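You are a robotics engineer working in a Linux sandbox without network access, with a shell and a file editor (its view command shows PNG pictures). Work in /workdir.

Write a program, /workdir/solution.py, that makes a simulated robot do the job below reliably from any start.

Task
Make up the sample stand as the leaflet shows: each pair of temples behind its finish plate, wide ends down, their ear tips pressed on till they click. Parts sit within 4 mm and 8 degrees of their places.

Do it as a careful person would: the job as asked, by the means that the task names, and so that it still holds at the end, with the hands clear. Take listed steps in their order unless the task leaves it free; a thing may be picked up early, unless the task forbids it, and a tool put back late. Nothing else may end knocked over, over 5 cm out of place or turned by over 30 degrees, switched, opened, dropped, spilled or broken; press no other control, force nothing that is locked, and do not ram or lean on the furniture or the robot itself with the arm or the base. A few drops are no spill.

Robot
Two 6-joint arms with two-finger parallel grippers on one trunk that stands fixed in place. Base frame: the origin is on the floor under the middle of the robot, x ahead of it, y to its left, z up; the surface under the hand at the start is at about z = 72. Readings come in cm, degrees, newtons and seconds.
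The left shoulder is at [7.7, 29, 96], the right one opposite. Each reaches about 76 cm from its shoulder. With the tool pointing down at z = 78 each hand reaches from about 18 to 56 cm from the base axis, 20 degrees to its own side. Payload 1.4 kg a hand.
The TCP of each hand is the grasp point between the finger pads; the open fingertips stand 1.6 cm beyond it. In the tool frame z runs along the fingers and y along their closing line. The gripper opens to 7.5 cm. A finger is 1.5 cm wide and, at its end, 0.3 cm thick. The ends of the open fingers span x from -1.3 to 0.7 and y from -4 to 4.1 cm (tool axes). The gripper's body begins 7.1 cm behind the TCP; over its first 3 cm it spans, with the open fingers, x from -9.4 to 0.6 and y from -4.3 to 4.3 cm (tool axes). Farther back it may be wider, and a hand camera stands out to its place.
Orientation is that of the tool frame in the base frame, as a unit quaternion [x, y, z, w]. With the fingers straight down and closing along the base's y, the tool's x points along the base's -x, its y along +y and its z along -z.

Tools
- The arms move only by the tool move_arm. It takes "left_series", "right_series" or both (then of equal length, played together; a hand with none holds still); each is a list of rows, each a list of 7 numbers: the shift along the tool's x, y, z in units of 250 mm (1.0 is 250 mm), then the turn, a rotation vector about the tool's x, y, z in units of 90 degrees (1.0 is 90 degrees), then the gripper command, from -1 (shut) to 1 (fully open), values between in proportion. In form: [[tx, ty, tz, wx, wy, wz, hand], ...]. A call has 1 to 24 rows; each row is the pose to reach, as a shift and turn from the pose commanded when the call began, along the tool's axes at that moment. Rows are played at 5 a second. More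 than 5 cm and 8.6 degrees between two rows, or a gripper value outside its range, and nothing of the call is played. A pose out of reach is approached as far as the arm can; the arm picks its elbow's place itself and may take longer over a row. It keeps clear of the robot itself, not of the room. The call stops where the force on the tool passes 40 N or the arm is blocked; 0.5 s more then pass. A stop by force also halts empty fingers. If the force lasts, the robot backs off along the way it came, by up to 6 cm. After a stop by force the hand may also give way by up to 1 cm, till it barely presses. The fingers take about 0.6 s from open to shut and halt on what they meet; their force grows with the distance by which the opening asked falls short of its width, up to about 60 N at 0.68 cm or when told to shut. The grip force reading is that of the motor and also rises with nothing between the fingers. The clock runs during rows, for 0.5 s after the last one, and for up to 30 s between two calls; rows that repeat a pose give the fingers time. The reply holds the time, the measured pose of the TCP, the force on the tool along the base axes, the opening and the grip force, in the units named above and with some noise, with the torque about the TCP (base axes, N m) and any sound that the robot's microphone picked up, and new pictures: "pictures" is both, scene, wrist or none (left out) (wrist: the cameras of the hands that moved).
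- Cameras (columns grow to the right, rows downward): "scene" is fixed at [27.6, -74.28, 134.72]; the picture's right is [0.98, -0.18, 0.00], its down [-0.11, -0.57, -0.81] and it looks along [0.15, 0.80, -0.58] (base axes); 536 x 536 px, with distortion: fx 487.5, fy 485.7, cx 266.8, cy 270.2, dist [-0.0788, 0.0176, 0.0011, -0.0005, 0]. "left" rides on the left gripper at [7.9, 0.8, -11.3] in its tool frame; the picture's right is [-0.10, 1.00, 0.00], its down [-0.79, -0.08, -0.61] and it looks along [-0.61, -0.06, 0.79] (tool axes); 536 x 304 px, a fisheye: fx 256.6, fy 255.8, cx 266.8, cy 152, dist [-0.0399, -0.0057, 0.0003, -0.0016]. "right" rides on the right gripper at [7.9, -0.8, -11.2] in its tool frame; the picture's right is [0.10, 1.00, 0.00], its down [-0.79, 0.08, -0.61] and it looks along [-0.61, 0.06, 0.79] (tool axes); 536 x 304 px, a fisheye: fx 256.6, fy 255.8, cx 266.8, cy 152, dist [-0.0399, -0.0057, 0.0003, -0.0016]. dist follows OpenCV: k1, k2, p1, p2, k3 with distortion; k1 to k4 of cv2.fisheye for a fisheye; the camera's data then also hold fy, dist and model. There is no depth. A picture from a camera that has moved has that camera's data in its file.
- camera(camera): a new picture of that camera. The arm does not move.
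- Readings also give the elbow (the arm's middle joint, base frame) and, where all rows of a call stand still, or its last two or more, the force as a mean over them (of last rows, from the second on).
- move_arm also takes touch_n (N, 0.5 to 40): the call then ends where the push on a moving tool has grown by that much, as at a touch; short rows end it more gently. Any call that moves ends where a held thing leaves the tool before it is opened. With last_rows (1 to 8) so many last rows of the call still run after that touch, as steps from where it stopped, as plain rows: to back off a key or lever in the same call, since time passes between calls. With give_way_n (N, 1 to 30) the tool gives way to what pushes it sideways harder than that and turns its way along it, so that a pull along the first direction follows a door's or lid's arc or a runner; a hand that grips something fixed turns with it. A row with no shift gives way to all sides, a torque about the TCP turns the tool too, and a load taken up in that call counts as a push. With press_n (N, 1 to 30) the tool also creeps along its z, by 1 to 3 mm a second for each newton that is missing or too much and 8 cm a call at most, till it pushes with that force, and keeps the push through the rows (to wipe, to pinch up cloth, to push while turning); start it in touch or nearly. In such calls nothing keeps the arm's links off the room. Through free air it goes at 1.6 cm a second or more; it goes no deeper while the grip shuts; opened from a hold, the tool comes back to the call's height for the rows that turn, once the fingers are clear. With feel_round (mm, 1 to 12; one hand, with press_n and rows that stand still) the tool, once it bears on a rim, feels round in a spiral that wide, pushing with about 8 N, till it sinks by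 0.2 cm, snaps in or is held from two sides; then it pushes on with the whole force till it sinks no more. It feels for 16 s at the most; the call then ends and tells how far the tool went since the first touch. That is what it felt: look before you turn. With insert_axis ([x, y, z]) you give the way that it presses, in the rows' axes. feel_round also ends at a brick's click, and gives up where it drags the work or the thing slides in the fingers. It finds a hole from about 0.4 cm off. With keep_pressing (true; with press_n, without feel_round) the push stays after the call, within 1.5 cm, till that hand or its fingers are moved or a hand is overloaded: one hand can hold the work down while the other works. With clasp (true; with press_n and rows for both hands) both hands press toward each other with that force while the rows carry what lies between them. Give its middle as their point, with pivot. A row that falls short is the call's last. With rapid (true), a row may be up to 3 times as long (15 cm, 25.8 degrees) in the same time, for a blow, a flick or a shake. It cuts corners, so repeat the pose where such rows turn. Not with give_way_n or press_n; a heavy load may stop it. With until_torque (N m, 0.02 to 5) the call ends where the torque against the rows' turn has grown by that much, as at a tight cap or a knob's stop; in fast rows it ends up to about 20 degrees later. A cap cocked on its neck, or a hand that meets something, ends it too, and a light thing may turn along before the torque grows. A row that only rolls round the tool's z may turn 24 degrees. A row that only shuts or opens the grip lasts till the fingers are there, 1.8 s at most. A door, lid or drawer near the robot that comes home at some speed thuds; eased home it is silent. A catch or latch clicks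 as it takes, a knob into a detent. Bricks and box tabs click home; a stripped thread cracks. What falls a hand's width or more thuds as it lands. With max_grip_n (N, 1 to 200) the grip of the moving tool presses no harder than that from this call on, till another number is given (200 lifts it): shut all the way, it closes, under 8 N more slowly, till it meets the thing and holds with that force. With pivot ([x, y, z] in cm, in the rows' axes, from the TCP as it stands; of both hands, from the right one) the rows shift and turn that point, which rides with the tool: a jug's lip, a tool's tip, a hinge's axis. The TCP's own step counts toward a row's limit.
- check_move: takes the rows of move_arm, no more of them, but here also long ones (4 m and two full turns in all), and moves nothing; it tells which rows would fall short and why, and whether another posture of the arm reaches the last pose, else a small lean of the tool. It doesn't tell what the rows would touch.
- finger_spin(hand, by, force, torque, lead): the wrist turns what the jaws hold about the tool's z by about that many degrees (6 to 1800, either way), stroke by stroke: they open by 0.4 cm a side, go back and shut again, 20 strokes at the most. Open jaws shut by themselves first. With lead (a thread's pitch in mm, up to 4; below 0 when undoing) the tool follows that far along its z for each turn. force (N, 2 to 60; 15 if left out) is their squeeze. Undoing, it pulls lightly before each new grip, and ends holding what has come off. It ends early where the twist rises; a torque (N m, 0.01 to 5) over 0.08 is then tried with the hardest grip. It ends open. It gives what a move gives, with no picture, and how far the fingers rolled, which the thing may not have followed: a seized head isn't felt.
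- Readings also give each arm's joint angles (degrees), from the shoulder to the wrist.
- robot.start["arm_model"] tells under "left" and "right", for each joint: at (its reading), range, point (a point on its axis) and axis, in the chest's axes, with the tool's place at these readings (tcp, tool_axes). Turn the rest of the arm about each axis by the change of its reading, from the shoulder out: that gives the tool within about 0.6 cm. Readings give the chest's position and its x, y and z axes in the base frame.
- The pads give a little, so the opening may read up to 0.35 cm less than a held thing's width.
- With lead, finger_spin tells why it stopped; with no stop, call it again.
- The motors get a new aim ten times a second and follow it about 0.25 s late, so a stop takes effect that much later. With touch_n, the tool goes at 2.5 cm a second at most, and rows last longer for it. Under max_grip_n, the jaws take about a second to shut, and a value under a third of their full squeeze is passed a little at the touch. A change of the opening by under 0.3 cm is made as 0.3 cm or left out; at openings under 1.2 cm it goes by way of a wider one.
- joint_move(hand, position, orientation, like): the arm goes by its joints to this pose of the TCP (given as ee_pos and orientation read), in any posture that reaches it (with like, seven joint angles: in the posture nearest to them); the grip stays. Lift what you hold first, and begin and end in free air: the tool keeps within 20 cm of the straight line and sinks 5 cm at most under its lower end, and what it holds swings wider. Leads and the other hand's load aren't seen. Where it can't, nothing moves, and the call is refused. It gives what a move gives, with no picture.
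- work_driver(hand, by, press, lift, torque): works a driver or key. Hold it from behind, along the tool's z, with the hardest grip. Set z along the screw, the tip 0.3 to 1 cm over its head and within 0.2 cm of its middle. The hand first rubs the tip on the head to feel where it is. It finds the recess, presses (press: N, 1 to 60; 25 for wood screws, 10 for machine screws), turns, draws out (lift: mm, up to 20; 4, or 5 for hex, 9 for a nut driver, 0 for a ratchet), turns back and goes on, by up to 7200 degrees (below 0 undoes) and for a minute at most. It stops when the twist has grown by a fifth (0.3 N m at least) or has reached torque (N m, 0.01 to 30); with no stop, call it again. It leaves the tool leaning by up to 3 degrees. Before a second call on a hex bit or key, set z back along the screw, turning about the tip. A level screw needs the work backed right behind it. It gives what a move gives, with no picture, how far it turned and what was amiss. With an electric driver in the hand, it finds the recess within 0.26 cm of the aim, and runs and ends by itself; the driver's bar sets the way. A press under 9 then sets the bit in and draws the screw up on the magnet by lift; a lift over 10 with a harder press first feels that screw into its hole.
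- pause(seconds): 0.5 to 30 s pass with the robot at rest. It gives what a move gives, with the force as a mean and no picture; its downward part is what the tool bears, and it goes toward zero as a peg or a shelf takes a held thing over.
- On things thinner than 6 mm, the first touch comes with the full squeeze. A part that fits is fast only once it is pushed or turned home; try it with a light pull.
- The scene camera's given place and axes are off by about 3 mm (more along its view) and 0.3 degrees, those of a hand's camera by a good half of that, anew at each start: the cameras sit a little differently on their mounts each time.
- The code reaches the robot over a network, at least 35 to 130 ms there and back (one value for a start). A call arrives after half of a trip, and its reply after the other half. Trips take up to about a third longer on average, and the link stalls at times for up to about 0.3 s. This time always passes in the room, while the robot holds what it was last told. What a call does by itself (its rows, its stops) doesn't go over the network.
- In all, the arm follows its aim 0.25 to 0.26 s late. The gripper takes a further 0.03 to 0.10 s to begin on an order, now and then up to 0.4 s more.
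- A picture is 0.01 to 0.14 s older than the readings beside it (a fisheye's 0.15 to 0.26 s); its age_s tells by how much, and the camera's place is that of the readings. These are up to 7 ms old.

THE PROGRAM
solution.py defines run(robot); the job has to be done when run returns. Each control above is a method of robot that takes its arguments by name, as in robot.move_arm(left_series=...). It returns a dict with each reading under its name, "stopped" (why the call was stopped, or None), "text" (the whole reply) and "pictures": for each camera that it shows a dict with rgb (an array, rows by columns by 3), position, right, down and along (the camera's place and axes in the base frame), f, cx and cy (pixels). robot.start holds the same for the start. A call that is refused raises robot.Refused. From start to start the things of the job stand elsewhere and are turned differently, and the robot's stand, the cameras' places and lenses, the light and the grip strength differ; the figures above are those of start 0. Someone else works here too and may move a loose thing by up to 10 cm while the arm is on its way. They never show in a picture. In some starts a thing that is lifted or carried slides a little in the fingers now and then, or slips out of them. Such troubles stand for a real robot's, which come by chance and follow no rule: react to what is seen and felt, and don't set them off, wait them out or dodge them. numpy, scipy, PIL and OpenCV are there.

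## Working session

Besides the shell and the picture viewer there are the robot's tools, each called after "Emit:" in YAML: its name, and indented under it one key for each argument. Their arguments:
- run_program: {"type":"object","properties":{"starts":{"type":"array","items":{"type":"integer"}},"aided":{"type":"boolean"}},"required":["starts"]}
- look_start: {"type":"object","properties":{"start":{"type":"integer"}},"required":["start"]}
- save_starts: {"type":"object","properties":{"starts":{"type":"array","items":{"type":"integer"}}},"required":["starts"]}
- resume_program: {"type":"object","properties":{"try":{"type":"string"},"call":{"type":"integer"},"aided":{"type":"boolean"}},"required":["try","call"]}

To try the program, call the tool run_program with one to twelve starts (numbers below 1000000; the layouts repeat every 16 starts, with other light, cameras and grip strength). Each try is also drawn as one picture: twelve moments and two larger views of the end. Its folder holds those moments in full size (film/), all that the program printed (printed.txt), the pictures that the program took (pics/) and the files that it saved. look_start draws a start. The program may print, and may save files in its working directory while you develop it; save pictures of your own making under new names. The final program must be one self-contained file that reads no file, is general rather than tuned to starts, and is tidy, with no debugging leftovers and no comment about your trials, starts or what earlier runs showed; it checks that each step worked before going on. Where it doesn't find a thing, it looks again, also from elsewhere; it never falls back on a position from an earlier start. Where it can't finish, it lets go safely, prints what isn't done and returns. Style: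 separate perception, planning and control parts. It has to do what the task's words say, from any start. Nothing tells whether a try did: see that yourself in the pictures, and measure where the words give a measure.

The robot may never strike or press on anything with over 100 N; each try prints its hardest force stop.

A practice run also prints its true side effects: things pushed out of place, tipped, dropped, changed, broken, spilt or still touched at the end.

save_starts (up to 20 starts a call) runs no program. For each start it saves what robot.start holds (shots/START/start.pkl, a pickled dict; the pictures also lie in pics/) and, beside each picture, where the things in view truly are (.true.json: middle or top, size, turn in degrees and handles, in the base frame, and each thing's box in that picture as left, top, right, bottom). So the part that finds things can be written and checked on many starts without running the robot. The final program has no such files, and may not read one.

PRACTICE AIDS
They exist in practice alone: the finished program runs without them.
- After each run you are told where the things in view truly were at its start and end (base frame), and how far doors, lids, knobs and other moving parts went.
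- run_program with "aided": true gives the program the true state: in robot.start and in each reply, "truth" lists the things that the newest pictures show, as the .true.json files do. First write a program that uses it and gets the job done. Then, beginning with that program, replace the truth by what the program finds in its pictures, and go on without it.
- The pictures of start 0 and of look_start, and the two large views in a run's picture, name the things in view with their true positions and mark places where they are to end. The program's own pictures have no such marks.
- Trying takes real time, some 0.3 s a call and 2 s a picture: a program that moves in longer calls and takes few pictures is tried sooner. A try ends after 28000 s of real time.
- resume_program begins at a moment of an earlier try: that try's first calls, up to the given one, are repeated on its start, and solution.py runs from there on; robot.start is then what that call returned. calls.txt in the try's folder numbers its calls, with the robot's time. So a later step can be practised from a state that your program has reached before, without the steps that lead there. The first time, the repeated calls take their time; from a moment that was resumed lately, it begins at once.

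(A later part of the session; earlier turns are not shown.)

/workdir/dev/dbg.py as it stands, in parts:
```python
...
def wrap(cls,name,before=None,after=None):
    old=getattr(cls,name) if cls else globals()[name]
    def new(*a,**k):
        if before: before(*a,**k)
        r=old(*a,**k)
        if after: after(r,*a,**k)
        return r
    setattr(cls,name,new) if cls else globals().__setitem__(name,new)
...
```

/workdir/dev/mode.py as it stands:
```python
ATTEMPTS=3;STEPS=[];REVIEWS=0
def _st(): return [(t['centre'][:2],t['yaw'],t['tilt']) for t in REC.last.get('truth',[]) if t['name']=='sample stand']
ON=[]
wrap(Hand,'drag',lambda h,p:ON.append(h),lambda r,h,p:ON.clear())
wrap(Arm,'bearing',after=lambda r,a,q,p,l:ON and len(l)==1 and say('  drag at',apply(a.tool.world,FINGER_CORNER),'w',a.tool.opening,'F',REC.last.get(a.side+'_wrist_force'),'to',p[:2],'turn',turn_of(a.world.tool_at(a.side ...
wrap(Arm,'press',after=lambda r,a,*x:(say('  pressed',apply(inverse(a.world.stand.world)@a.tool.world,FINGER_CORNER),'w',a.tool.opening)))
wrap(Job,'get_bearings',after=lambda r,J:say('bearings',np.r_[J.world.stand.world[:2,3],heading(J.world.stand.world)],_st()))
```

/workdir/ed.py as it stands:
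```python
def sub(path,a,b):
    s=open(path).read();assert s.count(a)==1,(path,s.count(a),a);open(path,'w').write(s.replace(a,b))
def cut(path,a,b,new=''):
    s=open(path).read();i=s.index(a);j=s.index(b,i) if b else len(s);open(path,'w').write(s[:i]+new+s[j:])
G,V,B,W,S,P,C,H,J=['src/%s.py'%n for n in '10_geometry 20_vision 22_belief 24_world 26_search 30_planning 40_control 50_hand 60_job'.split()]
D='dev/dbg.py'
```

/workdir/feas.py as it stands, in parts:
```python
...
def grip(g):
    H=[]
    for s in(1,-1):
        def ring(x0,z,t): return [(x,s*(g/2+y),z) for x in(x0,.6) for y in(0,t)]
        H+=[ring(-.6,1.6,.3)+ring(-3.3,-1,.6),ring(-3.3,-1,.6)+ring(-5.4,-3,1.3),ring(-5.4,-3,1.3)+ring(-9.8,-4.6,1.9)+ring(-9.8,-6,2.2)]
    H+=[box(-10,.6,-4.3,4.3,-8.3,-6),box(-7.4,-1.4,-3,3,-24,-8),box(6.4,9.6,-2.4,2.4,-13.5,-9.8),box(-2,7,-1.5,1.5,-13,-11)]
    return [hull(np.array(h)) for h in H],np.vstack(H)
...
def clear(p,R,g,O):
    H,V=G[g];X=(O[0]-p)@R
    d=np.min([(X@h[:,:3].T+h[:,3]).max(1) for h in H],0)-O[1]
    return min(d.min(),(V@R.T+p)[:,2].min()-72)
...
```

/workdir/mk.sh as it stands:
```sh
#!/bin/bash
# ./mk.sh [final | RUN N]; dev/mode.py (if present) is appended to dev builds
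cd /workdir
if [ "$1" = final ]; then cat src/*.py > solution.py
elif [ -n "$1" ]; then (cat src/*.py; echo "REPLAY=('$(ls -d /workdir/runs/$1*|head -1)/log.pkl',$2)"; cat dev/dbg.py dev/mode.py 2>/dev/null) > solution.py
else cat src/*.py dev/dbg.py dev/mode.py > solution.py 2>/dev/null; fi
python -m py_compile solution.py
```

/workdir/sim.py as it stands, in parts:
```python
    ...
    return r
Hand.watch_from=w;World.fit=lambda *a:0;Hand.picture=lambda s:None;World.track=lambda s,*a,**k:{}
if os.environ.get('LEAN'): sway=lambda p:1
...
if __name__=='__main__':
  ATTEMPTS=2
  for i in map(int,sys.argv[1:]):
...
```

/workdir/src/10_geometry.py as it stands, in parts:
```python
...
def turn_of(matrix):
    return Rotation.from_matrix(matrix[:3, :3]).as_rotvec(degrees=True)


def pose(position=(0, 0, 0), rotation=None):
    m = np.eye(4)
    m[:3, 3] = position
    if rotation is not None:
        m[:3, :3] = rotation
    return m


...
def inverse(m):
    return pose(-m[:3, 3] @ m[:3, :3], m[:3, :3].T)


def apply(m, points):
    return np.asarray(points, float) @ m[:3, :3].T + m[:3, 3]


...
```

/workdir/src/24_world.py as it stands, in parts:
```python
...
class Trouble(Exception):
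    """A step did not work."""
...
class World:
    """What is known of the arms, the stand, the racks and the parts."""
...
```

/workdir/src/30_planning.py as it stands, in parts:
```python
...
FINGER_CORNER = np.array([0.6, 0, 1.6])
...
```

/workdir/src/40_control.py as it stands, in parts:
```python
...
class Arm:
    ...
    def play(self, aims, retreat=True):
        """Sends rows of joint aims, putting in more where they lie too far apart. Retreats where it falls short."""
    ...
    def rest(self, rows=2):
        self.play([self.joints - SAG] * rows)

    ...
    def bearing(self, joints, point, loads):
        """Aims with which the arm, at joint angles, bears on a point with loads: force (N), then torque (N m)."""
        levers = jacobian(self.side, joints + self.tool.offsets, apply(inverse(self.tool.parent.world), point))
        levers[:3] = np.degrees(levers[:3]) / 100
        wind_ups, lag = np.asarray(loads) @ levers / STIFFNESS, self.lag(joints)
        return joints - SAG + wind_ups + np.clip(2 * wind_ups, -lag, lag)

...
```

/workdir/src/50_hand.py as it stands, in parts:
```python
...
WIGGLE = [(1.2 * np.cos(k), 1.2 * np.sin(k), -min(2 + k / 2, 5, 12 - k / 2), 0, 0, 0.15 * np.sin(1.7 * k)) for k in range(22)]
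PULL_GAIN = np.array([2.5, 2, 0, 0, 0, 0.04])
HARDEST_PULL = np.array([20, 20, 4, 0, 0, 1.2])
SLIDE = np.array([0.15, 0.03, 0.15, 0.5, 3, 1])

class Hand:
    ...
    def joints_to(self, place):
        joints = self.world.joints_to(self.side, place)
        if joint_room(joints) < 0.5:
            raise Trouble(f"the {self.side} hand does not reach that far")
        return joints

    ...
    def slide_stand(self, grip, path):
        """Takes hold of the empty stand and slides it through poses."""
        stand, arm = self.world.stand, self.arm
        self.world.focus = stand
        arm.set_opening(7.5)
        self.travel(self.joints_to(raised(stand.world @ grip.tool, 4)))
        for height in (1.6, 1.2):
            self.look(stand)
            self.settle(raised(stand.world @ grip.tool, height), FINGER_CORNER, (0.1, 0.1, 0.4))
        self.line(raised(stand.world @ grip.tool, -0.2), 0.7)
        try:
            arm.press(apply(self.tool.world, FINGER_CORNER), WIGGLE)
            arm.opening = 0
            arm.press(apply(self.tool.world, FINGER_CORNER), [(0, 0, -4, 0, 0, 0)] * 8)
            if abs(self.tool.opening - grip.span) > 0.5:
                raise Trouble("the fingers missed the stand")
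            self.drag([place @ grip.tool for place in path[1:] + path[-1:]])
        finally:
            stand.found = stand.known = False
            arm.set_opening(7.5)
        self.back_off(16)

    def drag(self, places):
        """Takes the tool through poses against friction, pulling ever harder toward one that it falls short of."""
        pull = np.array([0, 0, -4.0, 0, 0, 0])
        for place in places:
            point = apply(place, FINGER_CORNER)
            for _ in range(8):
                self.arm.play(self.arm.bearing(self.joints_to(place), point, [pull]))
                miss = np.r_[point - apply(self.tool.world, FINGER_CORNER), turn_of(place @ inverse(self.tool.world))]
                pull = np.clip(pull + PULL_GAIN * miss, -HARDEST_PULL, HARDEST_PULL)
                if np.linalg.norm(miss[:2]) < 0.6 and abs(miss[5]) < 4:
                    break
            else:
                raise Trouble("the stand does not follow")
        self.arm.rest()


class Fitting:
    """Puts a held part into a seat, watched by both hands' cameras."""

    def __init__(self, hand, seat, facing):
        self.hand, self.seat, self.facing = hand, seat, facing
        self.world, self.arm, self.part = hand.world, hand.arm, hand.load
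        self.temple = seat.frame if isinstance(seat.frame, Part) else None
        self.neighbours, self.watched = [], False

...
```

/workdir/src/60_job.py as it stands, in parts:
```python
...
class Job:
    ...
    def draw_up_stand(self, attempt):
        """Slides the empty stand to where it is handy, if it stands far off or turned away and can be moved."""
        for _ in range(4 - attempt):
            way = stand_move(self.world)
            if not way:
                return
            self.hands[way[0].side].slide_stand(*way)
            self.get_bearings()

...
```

```bash
cd /workdir; cat > /tmp/e.py <<'EOF'
from ed import *
cut(H,'    def drag(self, places):','class Fitting:','''    def drag(self, places, span):
        """Takes the tool through poses against friction, pulling ever harder toward one that it falls short of."""
        pull = np.array([0, 0, 2.5, 0, 0, 0])
        for place in places:
            point = apply(place, FINGER_CORNER)
            for _ in range(8):
                with contextlib.suppress(Trouble):  # a long wind-up ends the call as a blocked arm
                    self.arm.play(self.arm.bearing(self.joints_to(place), point, [pull]), retreat=False)
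                if abs(self.tool.opening - span) > 0.5:
                    raise Trouble("the stand has left the fingers")
                miss = np.r_[point - apply(self.tool.world, FINGER_CORNER), turn_of(place @ inverse(self.tool.world))]
                pull = np.clip(pull + PULL_GAIN * miss, -HARDEST_PULL, HARDEST_PULL)
                if np.linalg.norm(miss[:2]) < 0.7 and abs(miss[5]) < 5:
                    break
            else:
                raise Trouble("the stand does not follow")
        self.arm.rest()


''')
sub(H,"PULL_GAIN = np.array([2.5, 2, 0, 0, 0, 0.04])\nHARDEST_PULL = np.array([20, 20, 4, 0, 0, 1.2])\n","PULL_GAIN = np.array([2.5, 2, 0, 0, 0, 0.04])\nHARDEST_PULL = np.array([16, 12, 4, 0, 0, 1.8])\n")
sub(H,"for place in path[1:] + path[-1:]])","for place in path[1:] + path[-1:]], grip.span)")
sub('dev/mode.py',"wrap(Hand,'drag',lambda h,p:ON.append(h),lambda r,h,p:ON.clear())","wrap(Hand,'drag',lambda h,*p:ON.append(h),lambda r,h,*p:ON.clear())")
sub('dev/mode.py',"ATTEMPTS=3","ATTEMPTS=2")
sub('sim.py',"World.fit=lambda *a:0;","World.fit=World.refind=lambda *a:0;")
EOF
PYTHONPATH=. python /tmp/e.py; ./mk.sh; (LEAN=1 nohup python sim.py 6 5 7 8 15 9 10 > /tmp/sim.txt 2>&1 &)
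```

```text
(no output)
```

Emit:
run_program:
  starts: [85,103,72,89]
  aided: true

```text
start 85: the program ran to its end; ended at 253 s after 122 calls; force stops 0; side effects: none; picture: runs/037_start85/film.png
truly, at the start (base frame, cm): sample stand middle [64.0, 3.4, 73.9], turned -85.0 degrees; gold finish plate middle [69.2, -20.5, 74.8], turned -115.0 degrees; gold temple middle [50.4, 22.3, 78.4], turned -75.0 degrees; gold temple middle [47.4, 18.1, 78.4], turned -75.0 degrees; nickel finish plate middle [65.6, -18.8, 74.8], turned -115.0 degrees; nickel temple middle [46.0, 24.4, 78.4], turned -75.0 degrees; nickel temple middle [52.1, 16.1, 78.4], turned -75.0 degrees; copper finish plate middle [66.9, -25.3, 74.8], turned -115.0 degrees; copper temple middle [48.2, 15.1, 78.4], turned -75.0 degrees; copper temple middle [49.5, 25.4, 78.4], turned -75.0 degrees; black finish plate middle [63.3, -23.6, 74.8], turned -115.0 degrees; black temple middle [51.2, 19.2, 78.4], turned -75.0 degrees; black temple middle [46.9, 21.3, 78.4], turned -75.0 degrees; brown ear tip middle [42.6, -16.8, 76.0], turned -98.0 degrees; brown ear tip middle [46.1, -20.5, 76.0], turned -98.0 degrees; blue ear tip middle [47.0, -14.2, 76.0], turned -98.0 degrees
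truly, at the end (base frame, cm): sample stand middle [58.0, -3.1, 73.9], turned -97.0 degrees; gold finish plate middle [69.2, -20.5, 74.8], turned -115.0 degrees; gold temple middle [50.4, 22.3, 78.4], turned -75.0 degrees; nickel finish plate middle [65.6, -18.8, 74.8], turned -115.0 degrees; nickel temple middle [46.0, 24.4, 78.4], turned -75.0 degrees; nickel temple middle [52.1, 16.1, 78.4], turned -75.0 degrees; copper finish plate middle [66.9, -25.3, 74.8], turned -115.0 degrees; copper temple middle [48.2, 15.1, 78.4], turned -75.0 degrees; black finish plate middle [63.3, -23.6, 74.8], turned -115.0 degrees; black temple middle [51.2, 19.2, 78.4], turned -75.0 degrees; black temple middle [46.9, 21.3, 78.4], turned -75.0 degrees; brown ear tip middle [42.6, -16.8, 76.0], turned -98.0 degrees; brown ear tip middle [46.1, -20.5, 76.0], turned -98.0 degrees; blue ear tip middle [47.0, -14.2, 76.0], turned -98.0 degrees; blue ear tip middle [41.7, -23.1, 76.0], turned -98.0 degrees; green ear tip middle [43.0, -13.6, 76.0], turned -98.0 degrees
Giving up: too many attempts failed
Not done: gold temple, gold temple, gold plate, nickel temple, nickel temple, nickel plate, copper temple, copper temple, copper plate, black temple, black temple, black plate, blue ear tip, green ear tip, red ear tip, brown ear tip, brown ear tip, red ear tip, green ear tip, blue ear tip, the final check

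start 103: the program ran to its end; ended at 169 s after 81 calls; force stops 0; side effects: none; picture: runs/037_start103/film.png
truly, at the start (base frame, cm): sample stand middle [61.1, 1.8, 73.9], turned -89.0 degrees; gold finish plate middle [63.3, -20.2, 74.8], turned -73.0 degrees; gold temple middle [43.8, 28.3, 78.4], turned -93.0 degrees; gold temple middle [39.6, 25.3, 78.4], turned -93.0 degrees; nickel finish plate middle [59.5, -21.4, 74.8], turned -73.0 degrees; nickel temple middle [40.3, 31.6, 78.4], turned -93.0 degrees; nickel temple middle [43.5, 21.9, 78.4], turned -93.0 degrees; copper finish plate middle [64.8, -25.4, 74.8], turned -73.0 degrees; copper temple middle [39.5, 22.1, 78.4], turned -93.0 degrees; copper temple middle [44.0, 31.5, 78.4], turned -93.0 degrees; black finish plate middle [61.0, -26.6, 74.8], turned -73.0 degrees; black temple middle [43.6, 25.1, 78.4], turned -93.0 degrees; black temple middle [40.2, 28.4, 78.4], turned -93.0 degrees; brown ear tip middle [47.6, -11.0, 76.0], turned -95.0 degrees; brown ear tip middle [51.3, -14.5, 76.0], turned -95.0 degrees; blue ear tip middle [51.9, -8.1, 76.0], turned -95.0 degrees
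truly, at the end (base frame, cm): sample stand middle [56.8, 15.1, 73.9], turned -100.0 degrees; gold finish plate middle [63.3, -20.2, 74.8], turned -73.0 degrees; gold temple middle [43.8, 28.3, 78.4], turned -93.0 degrees; gold temple middle [39.6, 25.3, 78.4], turned -93.0 degrees; nickel finish plate middle [59.5, -21.4, 74.8], turned -73.0 degrees; nickel temple middle [40.3, 31.6, 78.4], turned -93.0 degrees; nickel temple middle [43.5, 21.9, 78.4], turned -93.0 degrees; copper finish plate middle [64.8, -25.4, 74.8], turned -73.0 degrees; copper temple middle [39.5, 22.1, 78.4], turned -93.0 degrees; copper temple middle [44.0, 31.5, 78.4], turned -93.0 degrees; black finish plate middle [61.0, -26.6, 74.8], turned -73.0 degrees; black temple middle [43.6, 25.1, 78.4], turned -93.0 degrees; black temple middle [40.2, 28.4, 78.4], turned -93.0 degrees; brown ear tip middle [47.6, -11.0, 76.0], turned -95.0 degrees; brown ear tip middle [51.3, -14.5, 76.0], turned -95.0 degrees; blue ear tip middle [51.9, -8.1, 76.0], turned -95.0 degrees
Giving up: a temple still leans in its slot
Not done: gold temple, gold temple, gold plate, nickel temple, nickel temple, nickel plate, copper temple, copper temple, copper plate, black temple, black temple, black plate, blue ear tip, green ear tip, red ear tip, brown ear tip, brown ear tip, red ear tip, green ear tip, blue ear tip, the final check

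start 72: the program ran to its end; ended at 159 s after 77 calls; force stops 0; side effects: none; picture: runs/037_start72/film.png
truly, at the start (base frame, cm): sample stand middle [63.2, -2.8, 73.9], turned -85.0 degrees; gold finish plate middle [66.8, -26.3, 74.8], turned -71.0 degrees; gold temple middle [51.5, 22.8, 78.4], turned -86.0 degrees; gold temple middle [47.7, 19.4, 78.4], turned -86.0 degrees; nickel finish plate middle [63.1, -27.7, 74.8], turned -71.0 degrees; nickel temple middle [47.7, 25.8, 78.4], turned -86.0 degrees; nickel temple middle [51.9, 16.4, 78.4], turned -86.0 degrees; copper finish plate middle [68.6, -31.4, 74.8], turned -71.0 degrees; copper temple middle [47.9, 16.2, 78.4], turned -86.0 degrees; copper temple middle [51.3, 26.0, 78.4], turned -86.0 degrees; black finish plate middle [64.9, -32.8, 74.8], turned -71.0 degrees; black temple middle [51.7, 19.6, 78.4], turned -86.0 degrees; black temple middle [47.9, 22.6, 78.4], turned -86.0 degrees; brown ear tip middle [45.4, -17.1, 76.0], turned -67.0 degrees; brown ear tip middle [50.4, -18.5, 76.0], turned -67.0 degrees; blue ear tip middle [47.9, -12.6, 76.0], turned -67.0 degrees
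truly, at the end (base frame, cm): sample stand middle [56.7, -4.9, 73.9], turned -73.0 degrees; gold finish plate middle [66.8, -26.3, 74.8], turned -71.0 degrees; gold temple middle [51.5, 22.8, 78.4], turned -86.0 degrees; nickel finish plate middle [63.1, -27.7, 74.8], turned -71.0 degrees; nickel temple middle [47.7, 25.8, 78.4], turned -86.0 degrees; nickel temple middle [51.9, 16.4, 78.4], turned -86.0 degrees; copper finish plate middle [68.6, -31.4, 74.8], turned -71.0 degrees; copper temple middle [47.9, 16.2, 78.4], turned -86.0 degrees; copper temple middle [51.3, 26.0, 78.4], turned -86.0 degrees; black finish plate middle [64.9, -32.8, 74.8], turned -71.0 degrees; black temple middle [51.7, 19.6, 78.4], turned -86.0 degrees; black temple middle [47.9, 22.6, 78.4], turned -86.0 degrees; brown ear tip middle [45.4, -17.1, 76.0], turned -67.0 degrees; brown ear tip middle [50.4, -18.5, 76.0], turned -67.0 degrees; blue ear tip middle [47.9, -12.6, 76.0], turned -67.0 degrees; blue ear tip middle [47.9, -23.0, 76.0], turned -67.0 degrees
Giving up: a temple still leans in its slot
Not done: gold temple, gold temple, gold plate, nickel temple, nickel temple, nickel plate, copper temple, copper temple, copper plate, black temple, black temple, black plate, blue ear tip, green ear tip, red ear tip, brown ear tip, brown ear tip, red ear tip, green ear tip, blue ear tip, the final check

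start 89: the program ran to its end; ended at 180 s after 96 calls; force stops 0; side effects: none; picture: runs/037_start89/film.png
truly, at the start (base frame, cm): sample stand middle [51.6, 12.2, 73.9], turned 52.0 degrees; gold finish plate middle [64.5, -9.6, 74.8], turned -77.0 degrees; gold temple middle [59.8, 37.8, 78.4], turned -104.0 degrees; gold temple middle [55.1, 35.6, 78.4], turned -104.0 degrees; nickel finish plate middle [60.6, -10.5, 74.8], turned -77.0 degrees; nickel temple middle [57.0, 41.7, 78.4], turned -104.0 degrees; nickel temple middle [58.2, 31.5, 78.4], turned -104.0 degrees; copper finish plate middle [65.7, -14.9, 74.8], turned -77.0 degrees; copper temple middle [54.4, 32.5, 78.4], turned -104.0 degrees; copper temple middle [60.5, 40.9, 78.4], turned -104.0 degrees; black finish plate middle [61.8, -15.8, 74.8], turned -77.0 degrees; black temple middle [59.0, 34.6, 78.4], turned -104.0 degrees; black temple middle [56.2, 38.6, 78.4], turned -104.0 degrees; brown ear tip middle [44.9, -10.5, 76.0], turned -103.0 degrees; brown ear tip middle [48.1, -14.5, 76.0], turned -103.0 degrees; blue ear tip middle [49.5, -8.3, 76.0], turned -103.0 degrees
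truly, at the end (base frame, cm): sample stand middle [46.5, 13.5, 73.9], turned -93.0 degrees; gold finish plate middle [64.5, -9.6, 74.8], turned -77.0 degrees; gold temple middle [59.8, 37.8, 78.4], turned -104.0 degrees; gold temple middle [55.1, 35.6, 78.4], turned -104.0 degrees; nickel finish plate middle [60.6, -10.5, 74.8], turned -77.0 degrees; nickel temple middle [57.0, 41.7, 78.4], turned -104.0 degrees; nickel temple middle [58.2, 31.5, 78.4], turned -104.0 degrees; copper finish plate middle [65.7, -14.9, 74.8], turned -77.0 degrees; copper temple middle [54.4, 32.5, 78.4], turned -104.0 degrees; copper temple middle [60.5, 40.9, 78.4], turned -104.0 degrees; black finish plate middle [61.8, -15.8, 74.8], turned -77.0 degrees; black temple middle [59.0, 34.6, 78.4], turned -104.0 degrees; black temple middle [56.2, 38.6, 78.4], turned -104.0 degrees; brown ear tip middle [44.9, -10.5, 76.0], turned -103.0 degrees; brown ear tip middle [48.1, -14.5, 76.0], turned -103.0 degrees; blue ear tip middle [49.5, -8.3, 76.0], turned -103.0 degrees
Giving up: a temple still leans in its slot
Not done: gold temple, gold temple, gold plate, nickel temple, nickel temple, nickel plate, copper temple, copper temple, copper plate, black temple, black temple, black plate, blue ear tip, green ear tip, red ear tip, brown ear tip, brown ear tip, red ear tip, green ear tip, blue ear tip, the final check
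```

```bash
cd /workdir; grep -c "Trying again" runs/037*/dev.txt; for d in runs/037_start85; do echo == $d; grep -E "SLIDE|pressed|drag|Trying again|bearings" $d/dev.txt | sed 's/ F \[[^]]*\]//' | cut -c1-140 | head -60; done; cat /tmp/sim.txt
```

```text
runs/037_start103/dev.txt:0
runs/037_start72/dev.txt:0
runs/037_start85/dev.txt:2
runs/037_start89/dev.txt:0
== runs/037_start85
[26 70s] bearings [ 63.79   3.54 -84.88] [([64.0, 3.4], -85.0, 0)]
[26 70s] SLIDE STAND left 3.0 [-0.   -3.22  4.09] 16 [ 63.79   3.54 -84.88] [ 52.79  -2.46 -69.88]
[39 104s]   pressed [-0.28 -2.47  2.53] w 7.48
[41 107s]   pressed [-0.22 -2.45  2.56] w 3.03
[41 107s]   drag at [61.32  3.56 74.56] w 3.03 to [61.19  4.53] turn [ 0.  0. -5.] pull [0. 0. 0.]
[42 108s]   drag at [61.46  3.67 74.8 ] w 3.06 to [61.19  4.53] turn [ 1.  1. -4.] pull [-0.7  1.7 -0.2]
[43 109s]   drag at [61.45  4.01 74.79] w 3.06 to [61.2   4.76] turn [ 1.  1. -8.] pull [-1.3  2.8 -0.3]
[44 110s]   drag at [61.28  4.61 74.71] w 3.06 to [60.23  4.99] turn [ 1.  0. -9.] pull [-1.5  3.1 -0.4]
[45 111s]   drag at [60.56  5.18 74.74] w 3.06 to [59.27  4.21] turn [ 1.  0. -9.] pull [-2.4  2.7 -0.6]
[46 112s]   drag at [59.76  5.1  74.72] w 3.06 to [59.27  4.21] turn [ 0. -0. -4.] pull [-3.6  0.9 -0.8]
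[47 113s]   drag at [59.63  4.88 74.71] w 3.06 to [59.27  4.21] turn [ 0. -0. -4.] pull [-4.5 -0.5 -0.9]
[48 114s]   drag at [59.57  4.78 74.71] w 3.06 to [58.27  3.21] turn [ 0.  0. -3.] pull [-5.2 -1.6 -1. ]
Trying again: the stand has left the fingers
[70 162s] bearings [ 62.01   4.6  -97.13] [([62.2, 4.5], -97.0, 0)]
[70 162s] SLIDE STAND left 3.0 [-0.   -3.22  4.09] 12 [ 62.01   4.6  -97.13] [ 54.01  -3.4  -77.13]
[83 194s]   pressed [-0.32 -2.56  2.52] w 7.48
[85 198s]   pressed [-0.23 -2.55  2.53] w 3.03
[85 198s]   drag at [59.52  5.14 74.53] w 3.03 to [58.47  4.15] turn [ 0.  0. -5.] pull [0. 0. 0.]
[86 199s]   drag at [59.53  4.86 74.77] w 3.06 to [58.47  4.15] turn [ 1.  1. -5.] pull [-2.6 -1.4 -0.2]
[87 200s]   drag at [59.37  4.68 74.71] w 3.03 to [58.47  4.15] turn [ 1.  1. -4.] pull [-4.9 -2.5 -0.4]
[88 201s]   drag at [59.25  4.59 74.63] w 3.03 to [58.47  4.15] turn [ 1.  1. -4.] pull [-6.8 -3.4 -0.5]
[89 202s]   drag at [58.93  4.49 74.58] w 3.06 to [58.47  3.15] turn [ 1.  1. -3.] pull [-8.  -4.1 -0.6]
[90 202s]   drag at [58.63  4.21 74.55] w 3.06 to [58.47  3.15] turn [ 0. -0. -2.] pull [-8.4 -6.2 -0.7]
[91 203s]   drag at [58.37  3.95 74.58] w 3.06 to [58.47  3.15] turn [ 0. -1. -1.] pull [-8.1 -7.8 -0.8]
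[92 204s]   drag at [58.08  3.46 74.65] w 3.06 to [57.47  2.15] turn [ 0. -1. -0.] pull [-7.1 -8.4 -0.8]
[93 205s]   drag at [56.25  0.17 74.73] w 3.06 to [57.47  2.15] turn [ 0. -1.  4.] pull [-4.1 -4.5 -0.6]
[94 206s]   drag at [55.98 -0.29 74.78] w 3.03 to [57.47  2.15] turn [ 0. -1.  5.] pull [-0.4  0.4 -0.4]
[95 206s]   drag at [56.35  0.31 74.81] w 3.03 to [57.47  2.15] turn [-0. -1.  4.] pull [ 2.4  4.1 -0.2]
[96 208s]   drag at [56.69  0.91 74.82] w 3.06 to [57.47  2.15] turn [-1. -1.  4.] pull [ 4.4  6.5 -0.1]
[97 208s]   drag at [57.6   2.55 74.81] w 3.06 to [57.47  1.15] turn [-1. -1.  2.] pull [ 4.1  5.7 -0. ]
[98 209s]   drag at [57.82  3.05 74.82] w 3.06 to [57.47  1.15] turn [-1. -0.  1.] pull [3.2 1.9 0. ]
[99 210s]   drag at [57.86  3.01 74.86] w 3.03 to [57.47  1.15] turn [-1. -1.  1.] pull [ 2.2 -1.8  0.1]
[100 211s]   drag at [57.49  2.22 74.97] w 3.06 to [57.47  1.15] turn [-1. -0.  0.] pull [ 2.2 -4.   0.1]
[101 212s]   drag at [57.4   1.74 75.07] w 3.06 to [57.47  0.15] turn [-0. -0. -0.] pull [ 2.4 -5.2  0.1]
[102 212s]   drag at [57.42  0.38 75.25] w 3.06 to [56.47 -0.85] turn [ 0.  0. -0.] pull [ 2.5 -5.6  0. ]
[103 214s]   drag at [56.48 -0.68 74.76] w 3.06 to [55.43 -2.08] turn [-0. -0.  5.] pull [ 2.5 -6.   0. ]
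[104 215s]   drag at [55.8  -2.77 75.61] w 3.06 to [55.43 -2.08] turn [2. 1. 2.] pull [ 1.6 -4.6  0.1]
[105 216s]   drag at [55.83 -2.97 75.76] w 3.03 to [55.43 -2.08] turn [2. 1. 1.] pull [ 0.6 -2.8  0.2]
[106 217s]   drag at [55.82 -2.88 75.72] w 3.03 to [55.43 -2.08] turn [2. 1. 1.] pull [-0.4 -1.2  0.2]
[107 217s]   drag at [55.78 -2.77 75.65] w 3.03 to [55.43 -2.08] turn [2. 1. 1.] pull [-1.3  0.2  0.3]
Trying again: the stand has left the fingers
[116 238s] bearings [ 57.77  -3.05 -97.79] [([58.0, -3.1], -97.0, 0)]
slide right 5.2 25 [38.4  7.5] -87.0
FAIL a temple still leans in its slot
6 cpu 214 sim 877 niL90/20/2:1.3|100 niL90/24/2:1.5|110 goL90/20/2:1.3|111 goL90/20/2:1.4|114 blL90/32/5:1.0|81 blL90/24/2:1.4|78 coL90/24/5:1.0|92 coL90/20/2:1.3|92 brL0/28/2:2.3|102 brL0/36/2:3.0|104 blL0/28/2:2.2|98 blR90/36/2:2.1|64 grR90/28/2:1.4|66 grR90/24/2:1.3|71 reR90/20/2:1.2|76 reR90/16/2:1.2|78 goR180/36/1:2.6|69 niR180/24/1:2.3|75 coR90/40/1:1.8|107 blR90/40/1:1.8|124 Sr180/24/r0|82 Sr180/24/r0|77 Sl0/18/r0|75 Sl0/24/r0|87 Sl0/18/r0|89 Sl0/24/r0|97 Sl0/18/r0|97 Sl0/24/r0|102
```

```bash
cd /workdir; cat > /tmp/e.py <<'EOF'
from ed import *
cut(H,'    def drag(self, places, span):','class Fitting:','''    def drag(self, places, span):
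        """Takes the tool through poses against friction: it lifts a little, and pulls ever harder toward the next pose."""
        pull, stalls = np.array([0, 0, 2.5, 0, 0, 0]), 0
        while len(places) > 1:
            with contextlib.suppress(Trouble):  # a long wind-up ends the call as a blocked arm
                self.arm.play(self.arm.bearing(self.joints_to(places[1]), apply(places[1], FINGER_CORNER), [pull]), retreat=False)
            if abs(self.tool.opening - span) > 0.5 or stalls > 10:
                raise Trouble("the stand does not follow the fingers")
            misses = np.array([np.r_[apply(place, FINGER_CORNER) + 0.25 * Z - apply(self.tool.world, FINGER_CORNER),
                                     turn_of(place @ inverse(self.tool.world))] for place in places])
            passed = np.linalg.norm(misses[:, [0, 1, 5]] / (1, 1, 5), axis=1).argmin()
            places, stalls = places[passed:], 0 if passed else stalls + 1
            pull = np.clip(pull + PULL_GAIN * misses[max(passed, 1)], -HARDEST_PULL, HARDEST_PULL)
        self.arm.rest()


''')
sub(H,"PULL_GAIN = np.array([2.5, 2, 0, 0, 0, 0.04])\nHARDEST_PULL = np.array([16, 12, 4, 0, 0, 1.8])\n","PULL_GAIN = np.array([2, 1.5, 2, 0, 0, 0.04])\nHARDEST_PULL = np.array([16, 12, 3, 0, 0, 1.8])\n")
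sub(H,"for place in path[1:] + path[-1:]], grip.span)","for place in path], grip.span)")
sub(J,"range(4 - attempt):","range(6 - attempt):")
sub('dev/mode.py',"ATTEMPTS=2","ATTEMPTS=3")
EOF
PYTHONPATH=. python /tmp/e.py; ./mk.sh; cat /tmp/sim.txt | tail -n +4
```

```text
slide left 3.0 13 [54.  -2.6] -75.0
FAIL a temple still leans in its slot
5 cpu 156 sim 974 niL90/52/5:2.1|70 niL90/36/4:2.6|59 goL90/36/4:1.6|74 goL90/28/2:1.6|71 blR90/56/4:5.9|104 blL90/20/2:8.8|93 blR90/52/5:3.5|99 coR90/52/5:1.9|97 coL90/56/5:3.0|57 brL90/52/2:2.3|96 brR90/48/2:2.4|64 blR90/48/2:2.2|73 blR90/44/2:2.2|70 grR90/40/2:1.9|68 grR90/36/2:1.8|63 reR90/36/2:1.7|66 reR90/36/2:1.7|67 goR180/64/1:20.5|42 goR90/44/1:2.0|84 niR180/52/1:5.2|55 coR90/48/1:2.1|108 blR90/40/1:1.8|103 Sr0/12/r21|57 Sr180/18/r-21|57 Sr180/24/r-21|57 Sl0/42/r14|58 Sl0/42/r7|60 Sl0/48/r0|67 Sl0/42/r0|68 Sl0/36/r0|67
```

Emit:
run_program:
  starts: [85,103,72,95,86]
  aided: true

```text
start 85: the program ran to its end; ended at 276 s after 125 calls; force stops 0; side effects: none; picture: runs/038_start85/film.png
truly, at the start (base frame, cm): sample stand middle [64.0, 3.4, 73.9], turned -85.0 degrees; gold finish plate middle [69.2, -20.5, 74.8], turned -115.0 degrees; gold temple middle [50.4, 22.3, 78.4], turned -75.0 degrees; gold temple middle [47.4, 18.1, 78.4], turned -75.0 degrees; nickel finish plate middle [65.6, -18.8, 74.8], turned -115.0 degrees; nickel temple middle [46.0, 24.4, 78.4], turned -75.0 degrees; nickel temple middle [52.1, 16.1, 78.4], turned -75.0 degrees; copper finish plate middle [66.9, -25.3, 74.8], turned -115.0 degrees; copper temple middle [48.2, 15.1, 78.4], turned -75.0 degrees; copper temple middle [49.5, 25.4, 78.4], turned -75.0 degrees; black finish plate middle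 [63.3, -23.6, 74.8], turned -115.0 degrees; black temple middle [51.2, 19.2, 78.4], turned -75.0 degrees; black temple middle [46.9, 21.3, 78.4], turned -75.0 degrees; brown ear tip middle [42.6, -16.8, 76.0], turned -98.0 degrees; brown ear tip middle [46.1, -20.5, 76.0], turned -98.0 degrees; blue ear tip middle [47.0, -14.2, 76.0], turned -98.0 degrees
truly, at the end (base frame, cm): sample stand middle [56.0, -4.3, 73.9], turned -98.0 degrees; gold finish plate middle [69.2, -20.5, 74.8], turned -115.0 degrees; gold temple middle [50.4, 22.3, 78.4], turned -75.0 degrees; nickel finish plate middle [65.6, -18.8, 74.8], turned -115.0 degrees; nickel temple middle [46.0, 24.4, 78.4], turned -75.0 degrees; nickel temple middle [52.1, 16.1, 78.4], turned -75.0 degrees; copper finish plate middle [66.9, -25.3, 74.8], turned -115.0 degrees; copper temple middle [48.2, 15.1, 78.4], turned -75.0 degrees; black finish plate middle [63.3, -23.6, 74.8], turned -115.0 degrees; black temple middle [51.2, 19.2, 78.4], turned -75.0 degrees; black temple middle [46.9, 21.3, 78.4], turned -75.0 degrees; brown ear tip middle [42.5, -16.8, 76.0], turned -97.0 degrees; brown ear tip middle [46.0, -20.5, 76.0], turned -97.0 degrees; blue ear tip middle [46.8, -14.2, 76.0], turned -97.0 degrees; blue ear tip middle [41.6, -23.2, 76.0], turned -97.0 degrees; green ear tip middle [42.9, -13.7, 76.0], turned -97.0 degrees
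Giving up: a temple still leans in its slot
Not done: gold temple, gold temple, gold plate, nickel temple, nickel temple, nickel plate, copper temple, copper temple, copper plate, black temple, black temple, black plate, blue ear tip, green ear tip, red ear tip, brown ear tip, brown ear tip, red ear tip, green ear tip, blue ear tip, the final check

start 103: the program ran to its end; ended at 159 s after 77 calls; force stops 0; side effects: none; picture: runs/038_start103/film.png
truly, at the start (base frame, cm): sample stand middle [61.1, 1.8, 73.9], turned -89.0 degrees; gold finish plate middle [63.3, -20.2, 74.8], turned -73.0 degrees; gold temple middle [43.8, 28.3, 78.4], turned -93.0 degrees; gold temple middle [39.6, 25.3, 78.4], turned -93.0 degrees; nickel finish plate middle [59.5, -21.4, 74.8], turned -73.0 degrees; nickel temple middle [40.3, 31.6, 78.4], turned -93.0 degrees; nickel temple middle [43.5, 21.9, 78.4], turned -93.0 degrees; copper finish plate middle [64.8, -25.4, 74.8], turned -73.0 degrees; copper temple middle [39.5, 22.1, 78.4], turned -93.0 degrees; copper temple middle [44.0, 31.5, 78.4], turned -93.0 degrees; black finish plate middle [61.0, -26.6, 74.8], turned -73.0 degrees; black temple middle [43.6, 25.1, 78.4], turned -93.0 degrees; black temple middle [40.2, 28.4, 78.4], turned -93.0 degrees; brown ear tip middle [47.6, -11.0, 76.0], turned -95.0 degrees; brown ear tip middle [51.3, -14.5, 76.0], turned -95.0 degrees; blue ear tip middle [51.9, -8.1, 76.0], turned -95.0 degrees
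truly, at the end (base frame, cm): sample stand middle [56.8, 15.0, 73.9], turned -101.0 degrees; gold finish plate middle [63.3, -20.2, 74.8], turned -73.0 degrees; gold temple middle [43.8, 28.3, 78.4], turned -93.0 degrees; gold temple middle [39.6, 25.3, 78.4], turned -93.0 degrees; nickel finish plate middle [59.5, -21.4, 74.8], turned -73.0 degrees; nickel temple middle [40.3, 31.6, 78.4], turned -93.0 degrees; nickel temple middle [43.5, 21.9, 78.4], turned -93.0 degrees; copper finish plate middle [64.8, -25.4, 74.8], turned -73.0 degrees; copper temple middle [39.5, 22.1, 78.4], turned -93.0 degrees; copper temple middle [44.0, 31.5, 78.4], turned -93.0 degrees; black finish plate middle [61.0, -26.6, 74.8], turned -73.0 degrees; black temple middle [43.6, 25.1, 78.4], turned -93.0 degrees; black temple middle [40.2, 28.4, 78.4], turned -93.0 degrees; brown ear tip middle [47.6, -11.0, 76.0], turned -95.0 degrees; brown ear tip middle [51.3, -14.5, 76.0], turned -95.0 degrees; blue ear tip middle [51.9, -8.1, 76.0], turned -95.0 degrees
Giving up: a temple still leans in its slot
Not done: gold temple, gold temple, gold plate, nickel temple, nickel temple, nickel plate, copper temple, copper temple, copper plate, black temple, black temple, black plate, blue ear tip, green ear tip, red ear tip, brown ear tip, brown ear tip, red ear tip, green ear tip, blue ear tip, the final check

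start 72: the program ran to its end; ended at 153 s after 67 calls; force stops 0; side effects: none; picture: runs/038_start72/film.png
truly, at the start (base frame, cm): sample stand middle [63.2, -2.8, 73.9], turned -85.0 degrees; gold finish plate middle [66.8, -26.3, 74.8], turned -71.0 degrees; gold temple middle [51.5, 22.8, 78.4], turned -86.0 degrees; gold temple middle [47.7, 19.4, 78.4], turned -86.0 degrees; nickel finish plate middle [63.1, -27.7, 74.8], turned -71.0 degrees; nickel temple middle [47.7, 25.8, 78.4], turned -86.0 degrees; nickel temple middle [51.9, 16.4, 78.4], turned -86.0 degrees; copper finish plate middle [68.6, -31.4, 74.8], turned -71.0 degrees; copper temple middle [47.9, 16.2, 78.4], turned -86.0 degrees; copper temple middle [51.3, 26.0, 78.4], turned -86.0 degrees; black finish plate middle [64.9, -32.8, 74.8], turned -71.0 degrees; black temple middle [51.7, 19.6, 78.4], turned -86.0 degrees; black temple middle [47.9, 22.6, 78.4], turned -86.0 degrees; brown ear tip middle [45.4, -17.1, 76.0], turned -67.0 degrees; brown ear tip middle [50.4, -18.5, 76.0], turned -67.0 degrees; blue ear tip middle [47.9, -12.6, 76.0], turned -67.0 degrees
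truly, at the end (base frame, cm): sample stand middle [56.7, -4.5, 73.9], turned -74.0 degrees; gold finish plate middle [66.8, -26.3, 74.8], turned -71.0 degrees; gold temple middle [51.5, 22.8, 78.4], turned -86.0 degrees; nickel finish plate middle [63.1, -27.7, 74.8], turned -71.0 degrees; nickel temple middle [47.7, 25.8, 78.4], turned -86.0 degrees; nickel temple middle [51.9, 16.4, 78.4], turned -86.0 degrees; copper finish plate middle [68.6, -31.4, 74.8], turned -71.0 degrees; copper temple middle [47.9, 16.2, 78.4], turned -86.0 degrees; copper temple middle [51.3, 26.0, 78.4], turned -86.0 degrees; black finish plate middle [64.9, -32.8, 74.8], turned -71.0 degrees; black temple middle [51.7, 19.6, 78.4], turned -86.0 degrees; black temple middle [47.9, 22.6, 78.4], turned -86.0 degrees; brown ear tip middle [45.4, -17.1, 76.0], turned -67.0 degrees; brown ear tip middle [50.4, -18.5, 76.0], turned -67.0 degrees; blue ear tip middle [47.9, -12.6, 76.0], turned -67.0 degrees; blue ear tip middle [47.9, -23.0, 76.0], turned -67.0 degrees
Giving up: a temple still leans in its slot
Not done: gold temple, gold temple, gold plate, nickel temple, nickel temple, nickel plate, copper temple, copper temple, copper plate, black temple, black temple, black plate, blue ear tip, green ear tip, red ear tip, brown ear tip, brown ear tip, red ear tip, green ear tip, blue ear tip, the final check

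start 95: the program ran to its end; ended at 182 s after 78 calls; force stops 0; side effects: none; picture: runs/038_start95/film.png
truly, at the start (base frame, cm): sample stand middle [63.7, 2.1, 73.9], turned -93.0 degrees; gold finish plate middle [62.7, -20.1, 74.8], turned -102.0 degrees; gold temple middle [55.1, 29.2, 78.4], turned -83.0 degrees; gold temple middle [51.6, 25.5, 78.4], turned -83.0 degrees; nickel finish plate middle [58.8, -19.2, 74.8], turned -102.0 degrees; nickel temple middle [51.1, 31.9, 78.4], turned -83.0 degrees; nickel temple middle [55.9, 22.8, 78.4], turned -83.0 degrees; copper finish plate middle [61.6, -25.3, 74.8], turned -102.0 degrees; copper temple middle [52.0, 22.3, 78.4], turned -83.0 degrees; copper temple middle [54.8, 32.3, 78.4], turned -83.0 degrees; black finish plate middle [57.7, -24.5, 74.8], turned -102.0 degrees; black temple middle [55.5, 26.0, 78.4], turned -83.0 degrees; black temple middle [51.5, 28.7, 78.4], turned -83.0 degrees; brown ear tip middle [42.3, -18.8, 76.0], turned -95.0 degrees; brown ear tip middle [46.0, -22.4, 76.0], turned -95.0 degrees; blue ear tip middle [46.6, -16.0, 76.0], turned -95.0 degrees
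truly, at the end (base frame, cm): sample stand middle [48.2, 3.1, 73.9], turned -91.0 degrees; gold finish plate middle [62.7, -20.1, 74.8], turned -102.0 degrees; gold temple middle [55.1, 29.2, 78.4], turned -83.0 degrees; gold temple middle [51.6, 25.5, 78.4], turned -83.0 degrees; nickel finish plate middle [58.8, -19.2, 74.8], turned -102.0 degrees; nickel temple middle [51.1, 31.9, 78.4], turned -83.0 degrees; nickel temple middle [55.9, 22.8, 78.4], turned -83.0 degrees; copper finish plate middle [61.6, -25.3, 74.8], turned -102.0 degrees; copper temple middle [52.0, 22.3, 78.4], turned -83.0 degrees; copper temple middle [54.8, 32.3, 78.4], turned -83.0 degrees; black finish plate middle [57.7, -24.5, 74.8], turned -102.0 degrees; black temple middle [55.5, 26.0, 78.4], turned -83.0 degrees; black temple middle [51.5, 28.7, 78.4], turned -83.0 degrees; brown ear tip middle [42.3, -18.8, 76.0], turned -95.0 degrees; brown ear tip middle [46.0, -22.4, 76.0], turned -95.0 degrees; blue ear tip middle [46.6, -16.0, 76.0], turned -95.0 degrees
Giving up: a temple still leans in its slot
Not done: gold temple, gold temple, gold plate, nickel temple, nickel temple, nickel plate, copper temple, copper temple, copper plate, black temple, black temple, black plate, blue ear tip, green ear tip, red ear tip, brown ear tip, brown ear tip, red ear tip, green ear tip, blue ear tip, the final check

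start 86: the program ran to its end; ended at 167 s after 87 calls; force stops 0; side effects: none; picture: runs/038_start86/film.png
truly, at the start (base frame, cm): sample stand middle [41.4, 1.5, 73.9], turned 163.0 degrees; gold finish plate middle [53.1, -15.8, 74.8], turned -90.0 degrees; gold temple middle [51.1, 25.8, 78.4], turned -94.0 degrees; gold temple middle [46.9, 22.8, 78.4], turned -94.0 degrees; nickel finish plate middle [49.1, -15.8, 74.8], turned -90.0 degrees; nickel temple middle [47.7, 29.2, 78.4], turned -94.0 degrees; nickel temple middle [50.7, 19.4, 78.4], turned -94.0 degrees; copper finish plate middle [53.1, -21.2, 74.8], turned -90.0 degrees; copper temple middle [46.7, 19.6, 78.4], turned -94.0 degrees; copper temple middle [51.3, 29.0, 78.4], turned -94.0 degrees; black finish plate middle [49.1, -21.2, 74.8], turned -90.0 degrees; black temple middle [50.9, 22.6, 78.4], turned -94.0 degrees; black temple middle [47.5, 26.0, 78.4], turned -94.0 degrees; brown ear tip middle [35.3, -16.1, 76.0], turned -78.0 degrees; brown ear tip middle [39.9, -18.4, 76.0], turned -78.0 degrees; blue ear tip middle [38.5, -12.2, 76.0], turned -78.0 degrees
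truly, at the end (base frame, cm): sample stand middle [38.5, 8.1, 73.9], turned -87.0 degrees; gold finish plate middle [53.1, -15.8, 74.8], turned -90.0 degrees; gold temple middle [51.1, 25.8, 78.4], turned -94.0 degrees; gold temple middle [46.9, 22.8, 78.4], turned -94.0 degrees; nickel finish plate middle [49.1, -15.8, 74.8], turned -90.0 degrees; nickel temple middle [47.7, 29.2, 78.4], turned -94.0 degrees; nickel temple middle [50.7, 19.4, 78.4], turned -94.0 degrees; copper finish plate middle [53.1, -21.2, 74.8], turned -90.0 degrees; copper temple middle [46.7, 19.6, 78.4], turned -94.0 degrees; copper temple middle [51.3, 29.0, 78.4], turned -94.0 degrees; black finish plate middle [49.1, -21.2, 74.8], turned -90.0 degrees; black temple middle [50.9, 22.6, 78.4], turned -94.0 degrees; black temple middle [47.5, 26.0, 78.4], turned -94.0 degrees; brown ear tip middle [35.3, -16.1, 76.0], turned -78.0 degrees; brown ear tip middle [39.9, -18.4, 76.0], turned -78.0 degrees; blue ear tip middle [38.5, -12.2, 76.0], turned -78.0 degrees
Giving up: a temple still leans in its slot
Not done: gold temple, gold temple, gold plate, nickel temple, nickel temple, nickel plate, copper temple, copper temple, copper plate, black temple, black temple, black plate, blue ear tip, green ear tip, red ear tip, brown ear tip, brown ear tip, red ear tip, green ear tip, blue ear tip, the final check
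```

```bash
cd /workdir; grep -c "Trying again" runs/038*/dev.txt; for d in runs/038_start85; do echo == $d; grep -E "SLIDE|drag|Trying again|bearings" $d/dev.txt | sed 's/ F \[[^]]*\]//' | cut -c1-130 | head -60; done; tail -n +7 /tmp/sim.txt
```

```text
runs/038_start103/dev.txt:0
runs/038_start72/dev.txt:0
runs/038_start85/dev.txt:2
runs/038_start86/dev.txt:0
runs/038_start95/dev.txt:0
== runs/038_start85
[28 76s] bearings [ 63.83   3.52 -84.9 ] [([64.0, 3.4], -85.0, 0)]
[28 76s] SLIDE STAND left 3.0 [-0.   -3.22  4.09] 16 [ 63.83   3.52 -84.9 ] [ 52.83  -2.48 -69.9 ]
[47 119s]   drag at [61.22  3.29 74.55] w 3.03 to [61.23  4.52] turn [-1.  0. -5.] pull [0. 0. 0.]
[48 120s]   drag at [61.46  3.63 74.81] w 3.06 to [61.23  4.52] turn [ 1.  1. -4.] pull [-0.5  1.3 -0.1]
[49 121s]   drag at [61.48  3.85 74.79] w 3.06 to [61.23  4.52] turn [ 1.  1. -3.] pull [-1.   2.3 -0.3]
[50 122s]   drag at [61.41  3.97 74.71] w 3.06 to [61.24  4.74] turn [ 1.  1. -7.] pull [-1.3  3.1 -0.3]
[51 122s]   drag at [61.26  4.69 74.7 ] w 3.06 to [61.24  4.74] turn [ 1.  0. -4.] pull [-1.4  3.2 -0.5]
[52 123s]   drag at [61.25  4.67 74.7 ] w 3.06 to [61.24  4.74] turn [ 1.  0. -3.] pull [-1.4  3.3 -0.6]
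[53 124s]   drag at [61.26  4.7  74.7 ] w 3.06 to [61.24  4.74] turn [ 1.  0. -3.] pull [-1.4  3.4 -0.7]
[54 125s]   drag at [61.25  4.73 74.72] w 3.06 to [60.27  4.97] turn [ 0.  0. -7.] pull [-1.5  3.4 -0.8]
[55 126s]   drag at [60.45  5.24 74.75] w 3.06 to [59.32  4.19] turn [-0. -0. -7.] pull [-1.8  3.  -0.9]
[56 126s]   drag at [59.65  5.06 74.74] w 3.06 to [59.32  4.19] turn [-1. -0. -3.] pull [-2.5  1.7 -1. ]
[57 127s]   drag at [59.59  4.92 74.78] w 3.06 to [59.32  4.19] turn [-1. -0. -2.] pull [-3.1  0.6 -1.1]
[58 128s]   drag at [59.57  4.86 74.78] w 3.06 to [58.32  3.19] turn [-1. -0. -2.] pull [-3.6 -0.4 -1.2]
Trying again: the stand does not follow the fingers
[76 174s] bearings [ 62.17   4.7  -97.56] [([62.3, 4.7], -97.0, 0)]
[76 174s] SLIDE STAND left 3.0 [-0.   -3.22  4.09] 12 [ 62.17   4.7  -97.56] [ 54.17  -3.3  -77.56]
[91 210s]   drag at [59.69  5.23 74.52] w 3.03 to [58.64  4.26] turn [ 0. -0. -5.] pull [0. 0. 0.]
[92 211s]   drag at [59.67  5.01 74.77] w 3.03 to [58.64  4.26] turn [ 1.  1. -5.] pull [-2.1 -1.1 -0.2]
[93 212s]   drag at [59.57  4.87 74.73] w 3.03 to [58.64  4.26] turn [ 1.  1. -4.] pull [-4.  -2.  -0.4]
[94 213s]   drag at [59.35  4.78 74.66] w 3.06 to [58.64  4.26] turn [ 1.  1. -4.] pull [-5.4 -2.8 -0.5]
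[95 214s]   drag at [59.21  4.71 74.66] w 3.06 to [58.64  4.26] turn [ 1.  1. -3.] pull [-6.5 -3.5 -0.6]
[96 214s]   drag at [59.11  4.64 74.62] w 3.03 to [58.64  4.26] turn [ 1.  1. -3.] pull [-7.5 -4.1 -0.7]
[97 215s]   drag at [58.9   4.55 74.6 ] w 3.06 to [58.64  3.26] turn [ 0.  0. -2.] pull [-8.  -4.5 -0.8]
[98 216s]   drag at [58.47  4.04 74.61] w 3.06 to [58.64  3.26] turn [-0. -0. -1.] pull [-7.7 -5.7 -0.8]
[99 217s]   drag at [58.03  3.57 74.66] w 3.06 to [57.64  2.26] turn [-0. -1.  0.] pull [-6.4 -6.1 -0.8]
[100 218s]   drag at [56.73  1.12 74.76] w 3.06 to [57.64  0.26] turn [-0. -1.  3.] pull [-4.6 -5.9 -0.7]
[101 218s]   drag at [55.36 -1.46 74.81] w 3.06 to [55.6  -1.96] turn [-1. -2. 11.] pull [-2.1 -4.8 -0.5]
[102 219s]   drag at [54.05 -3.53 74.89] w 3.06 to [54.58 -2.19] turn [ 0. -2. 12.] pull [ 1.  -2.5 -0.2]
[103 220s]   drag at [53.6  -3.84 74.91] w 3.06 to [53.58 -2.41] turn [ 1. -1. 13.] pull [3.  0.  0.1]
Trying again: the stand does not follow the fingers
[119 258s] bearings [ 55.87  -4.32 -98.11] [([56.0, -4.3], -98.0, 0)]
[119 258s] bearings [ 55.87  -4.32 -98.11] [([56.0, -4.3], -98.0, 0)]
slide left 3.0 14 [57.1 14.8] -99.0
FAIL a temple still leans in its slot
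7 cpu 171 sim 1021 niL90/36/4:1.5|77 niL90/32/2:1.8|68 goL90/36/4:1.5|77 goL90/32/2:1.8|68 blL90/40/5:1.4|69 blL90/36/4:2.4|65 coL90/36/5:1.3|72 coL90/36/4:1.6|74 brL90/48/2:2.1|89 brL90/52/2:3.2|96 blL90/48/2:2.2|90 blL90/60/2:2.8|105 grL90/40/2:1.8|74 grL90/48/2:2.5|84 reL90/52/2:2.2|86 reR90/56/2:2.5|62 goR90/48/1:8.6|68 goL90/40/1:1.9|105 niR90/48/1:8.6|68 niL90/40/1:2.0|105 coR90/60/1:3.8|48 blR90/48/1:2.1|68 Sr180/54/r-7|60 Sr180/54/r-7|50 Sr180/60/r-7|46 Sl0/24/r21|60 Sl0/18/r21|61 Sl180/12/r-21|60 Sl180/18/r-21|60!V Sl0/12/r21|60
slide right 3.0 8 [56.2 -4.8] -70.00000000000001
FAIL a temple still leans in its slot
8 cpu 224 sim 1006 niL0/52/5:3.1|65 niL90/44/2:5.0|49 goL90/40/4:1.9|65 goL90/32/2:1.9|63 blL90/20/2:12.0|94 blR90/60/4:6.7|99 blL90/24/2:12.7|100 blR90/60/4:7.4|100 coR90/52/5:3.0|92 coL90/20/5:7.8|93 coR90/52/5:3.0|91 brR90/52/2:2.3|71 brR90/48/2:2.2|69 blR90/48/2:2.2|74 blR90/44/2:2.2|69 grR90/44/2:1.9|72 grR90/40/2:2.0|65 reR90/44/2:1.9|71 reR90/44/2:1.9|72 goR90/44/1:2.5|89 niR90/40/1:2.4|92 coR90/48/1:2.1|105 blR90/40/1:1.8|95 Sr4/30/r21|47 Sr4/24/r21|45 Sr176/24/r-21|44 Sl0/42/r21|53 Sl0/48/r7|61 Sl0/48/r0|62 Sl0/42/r0|64 Sl0/42/r0|72
```

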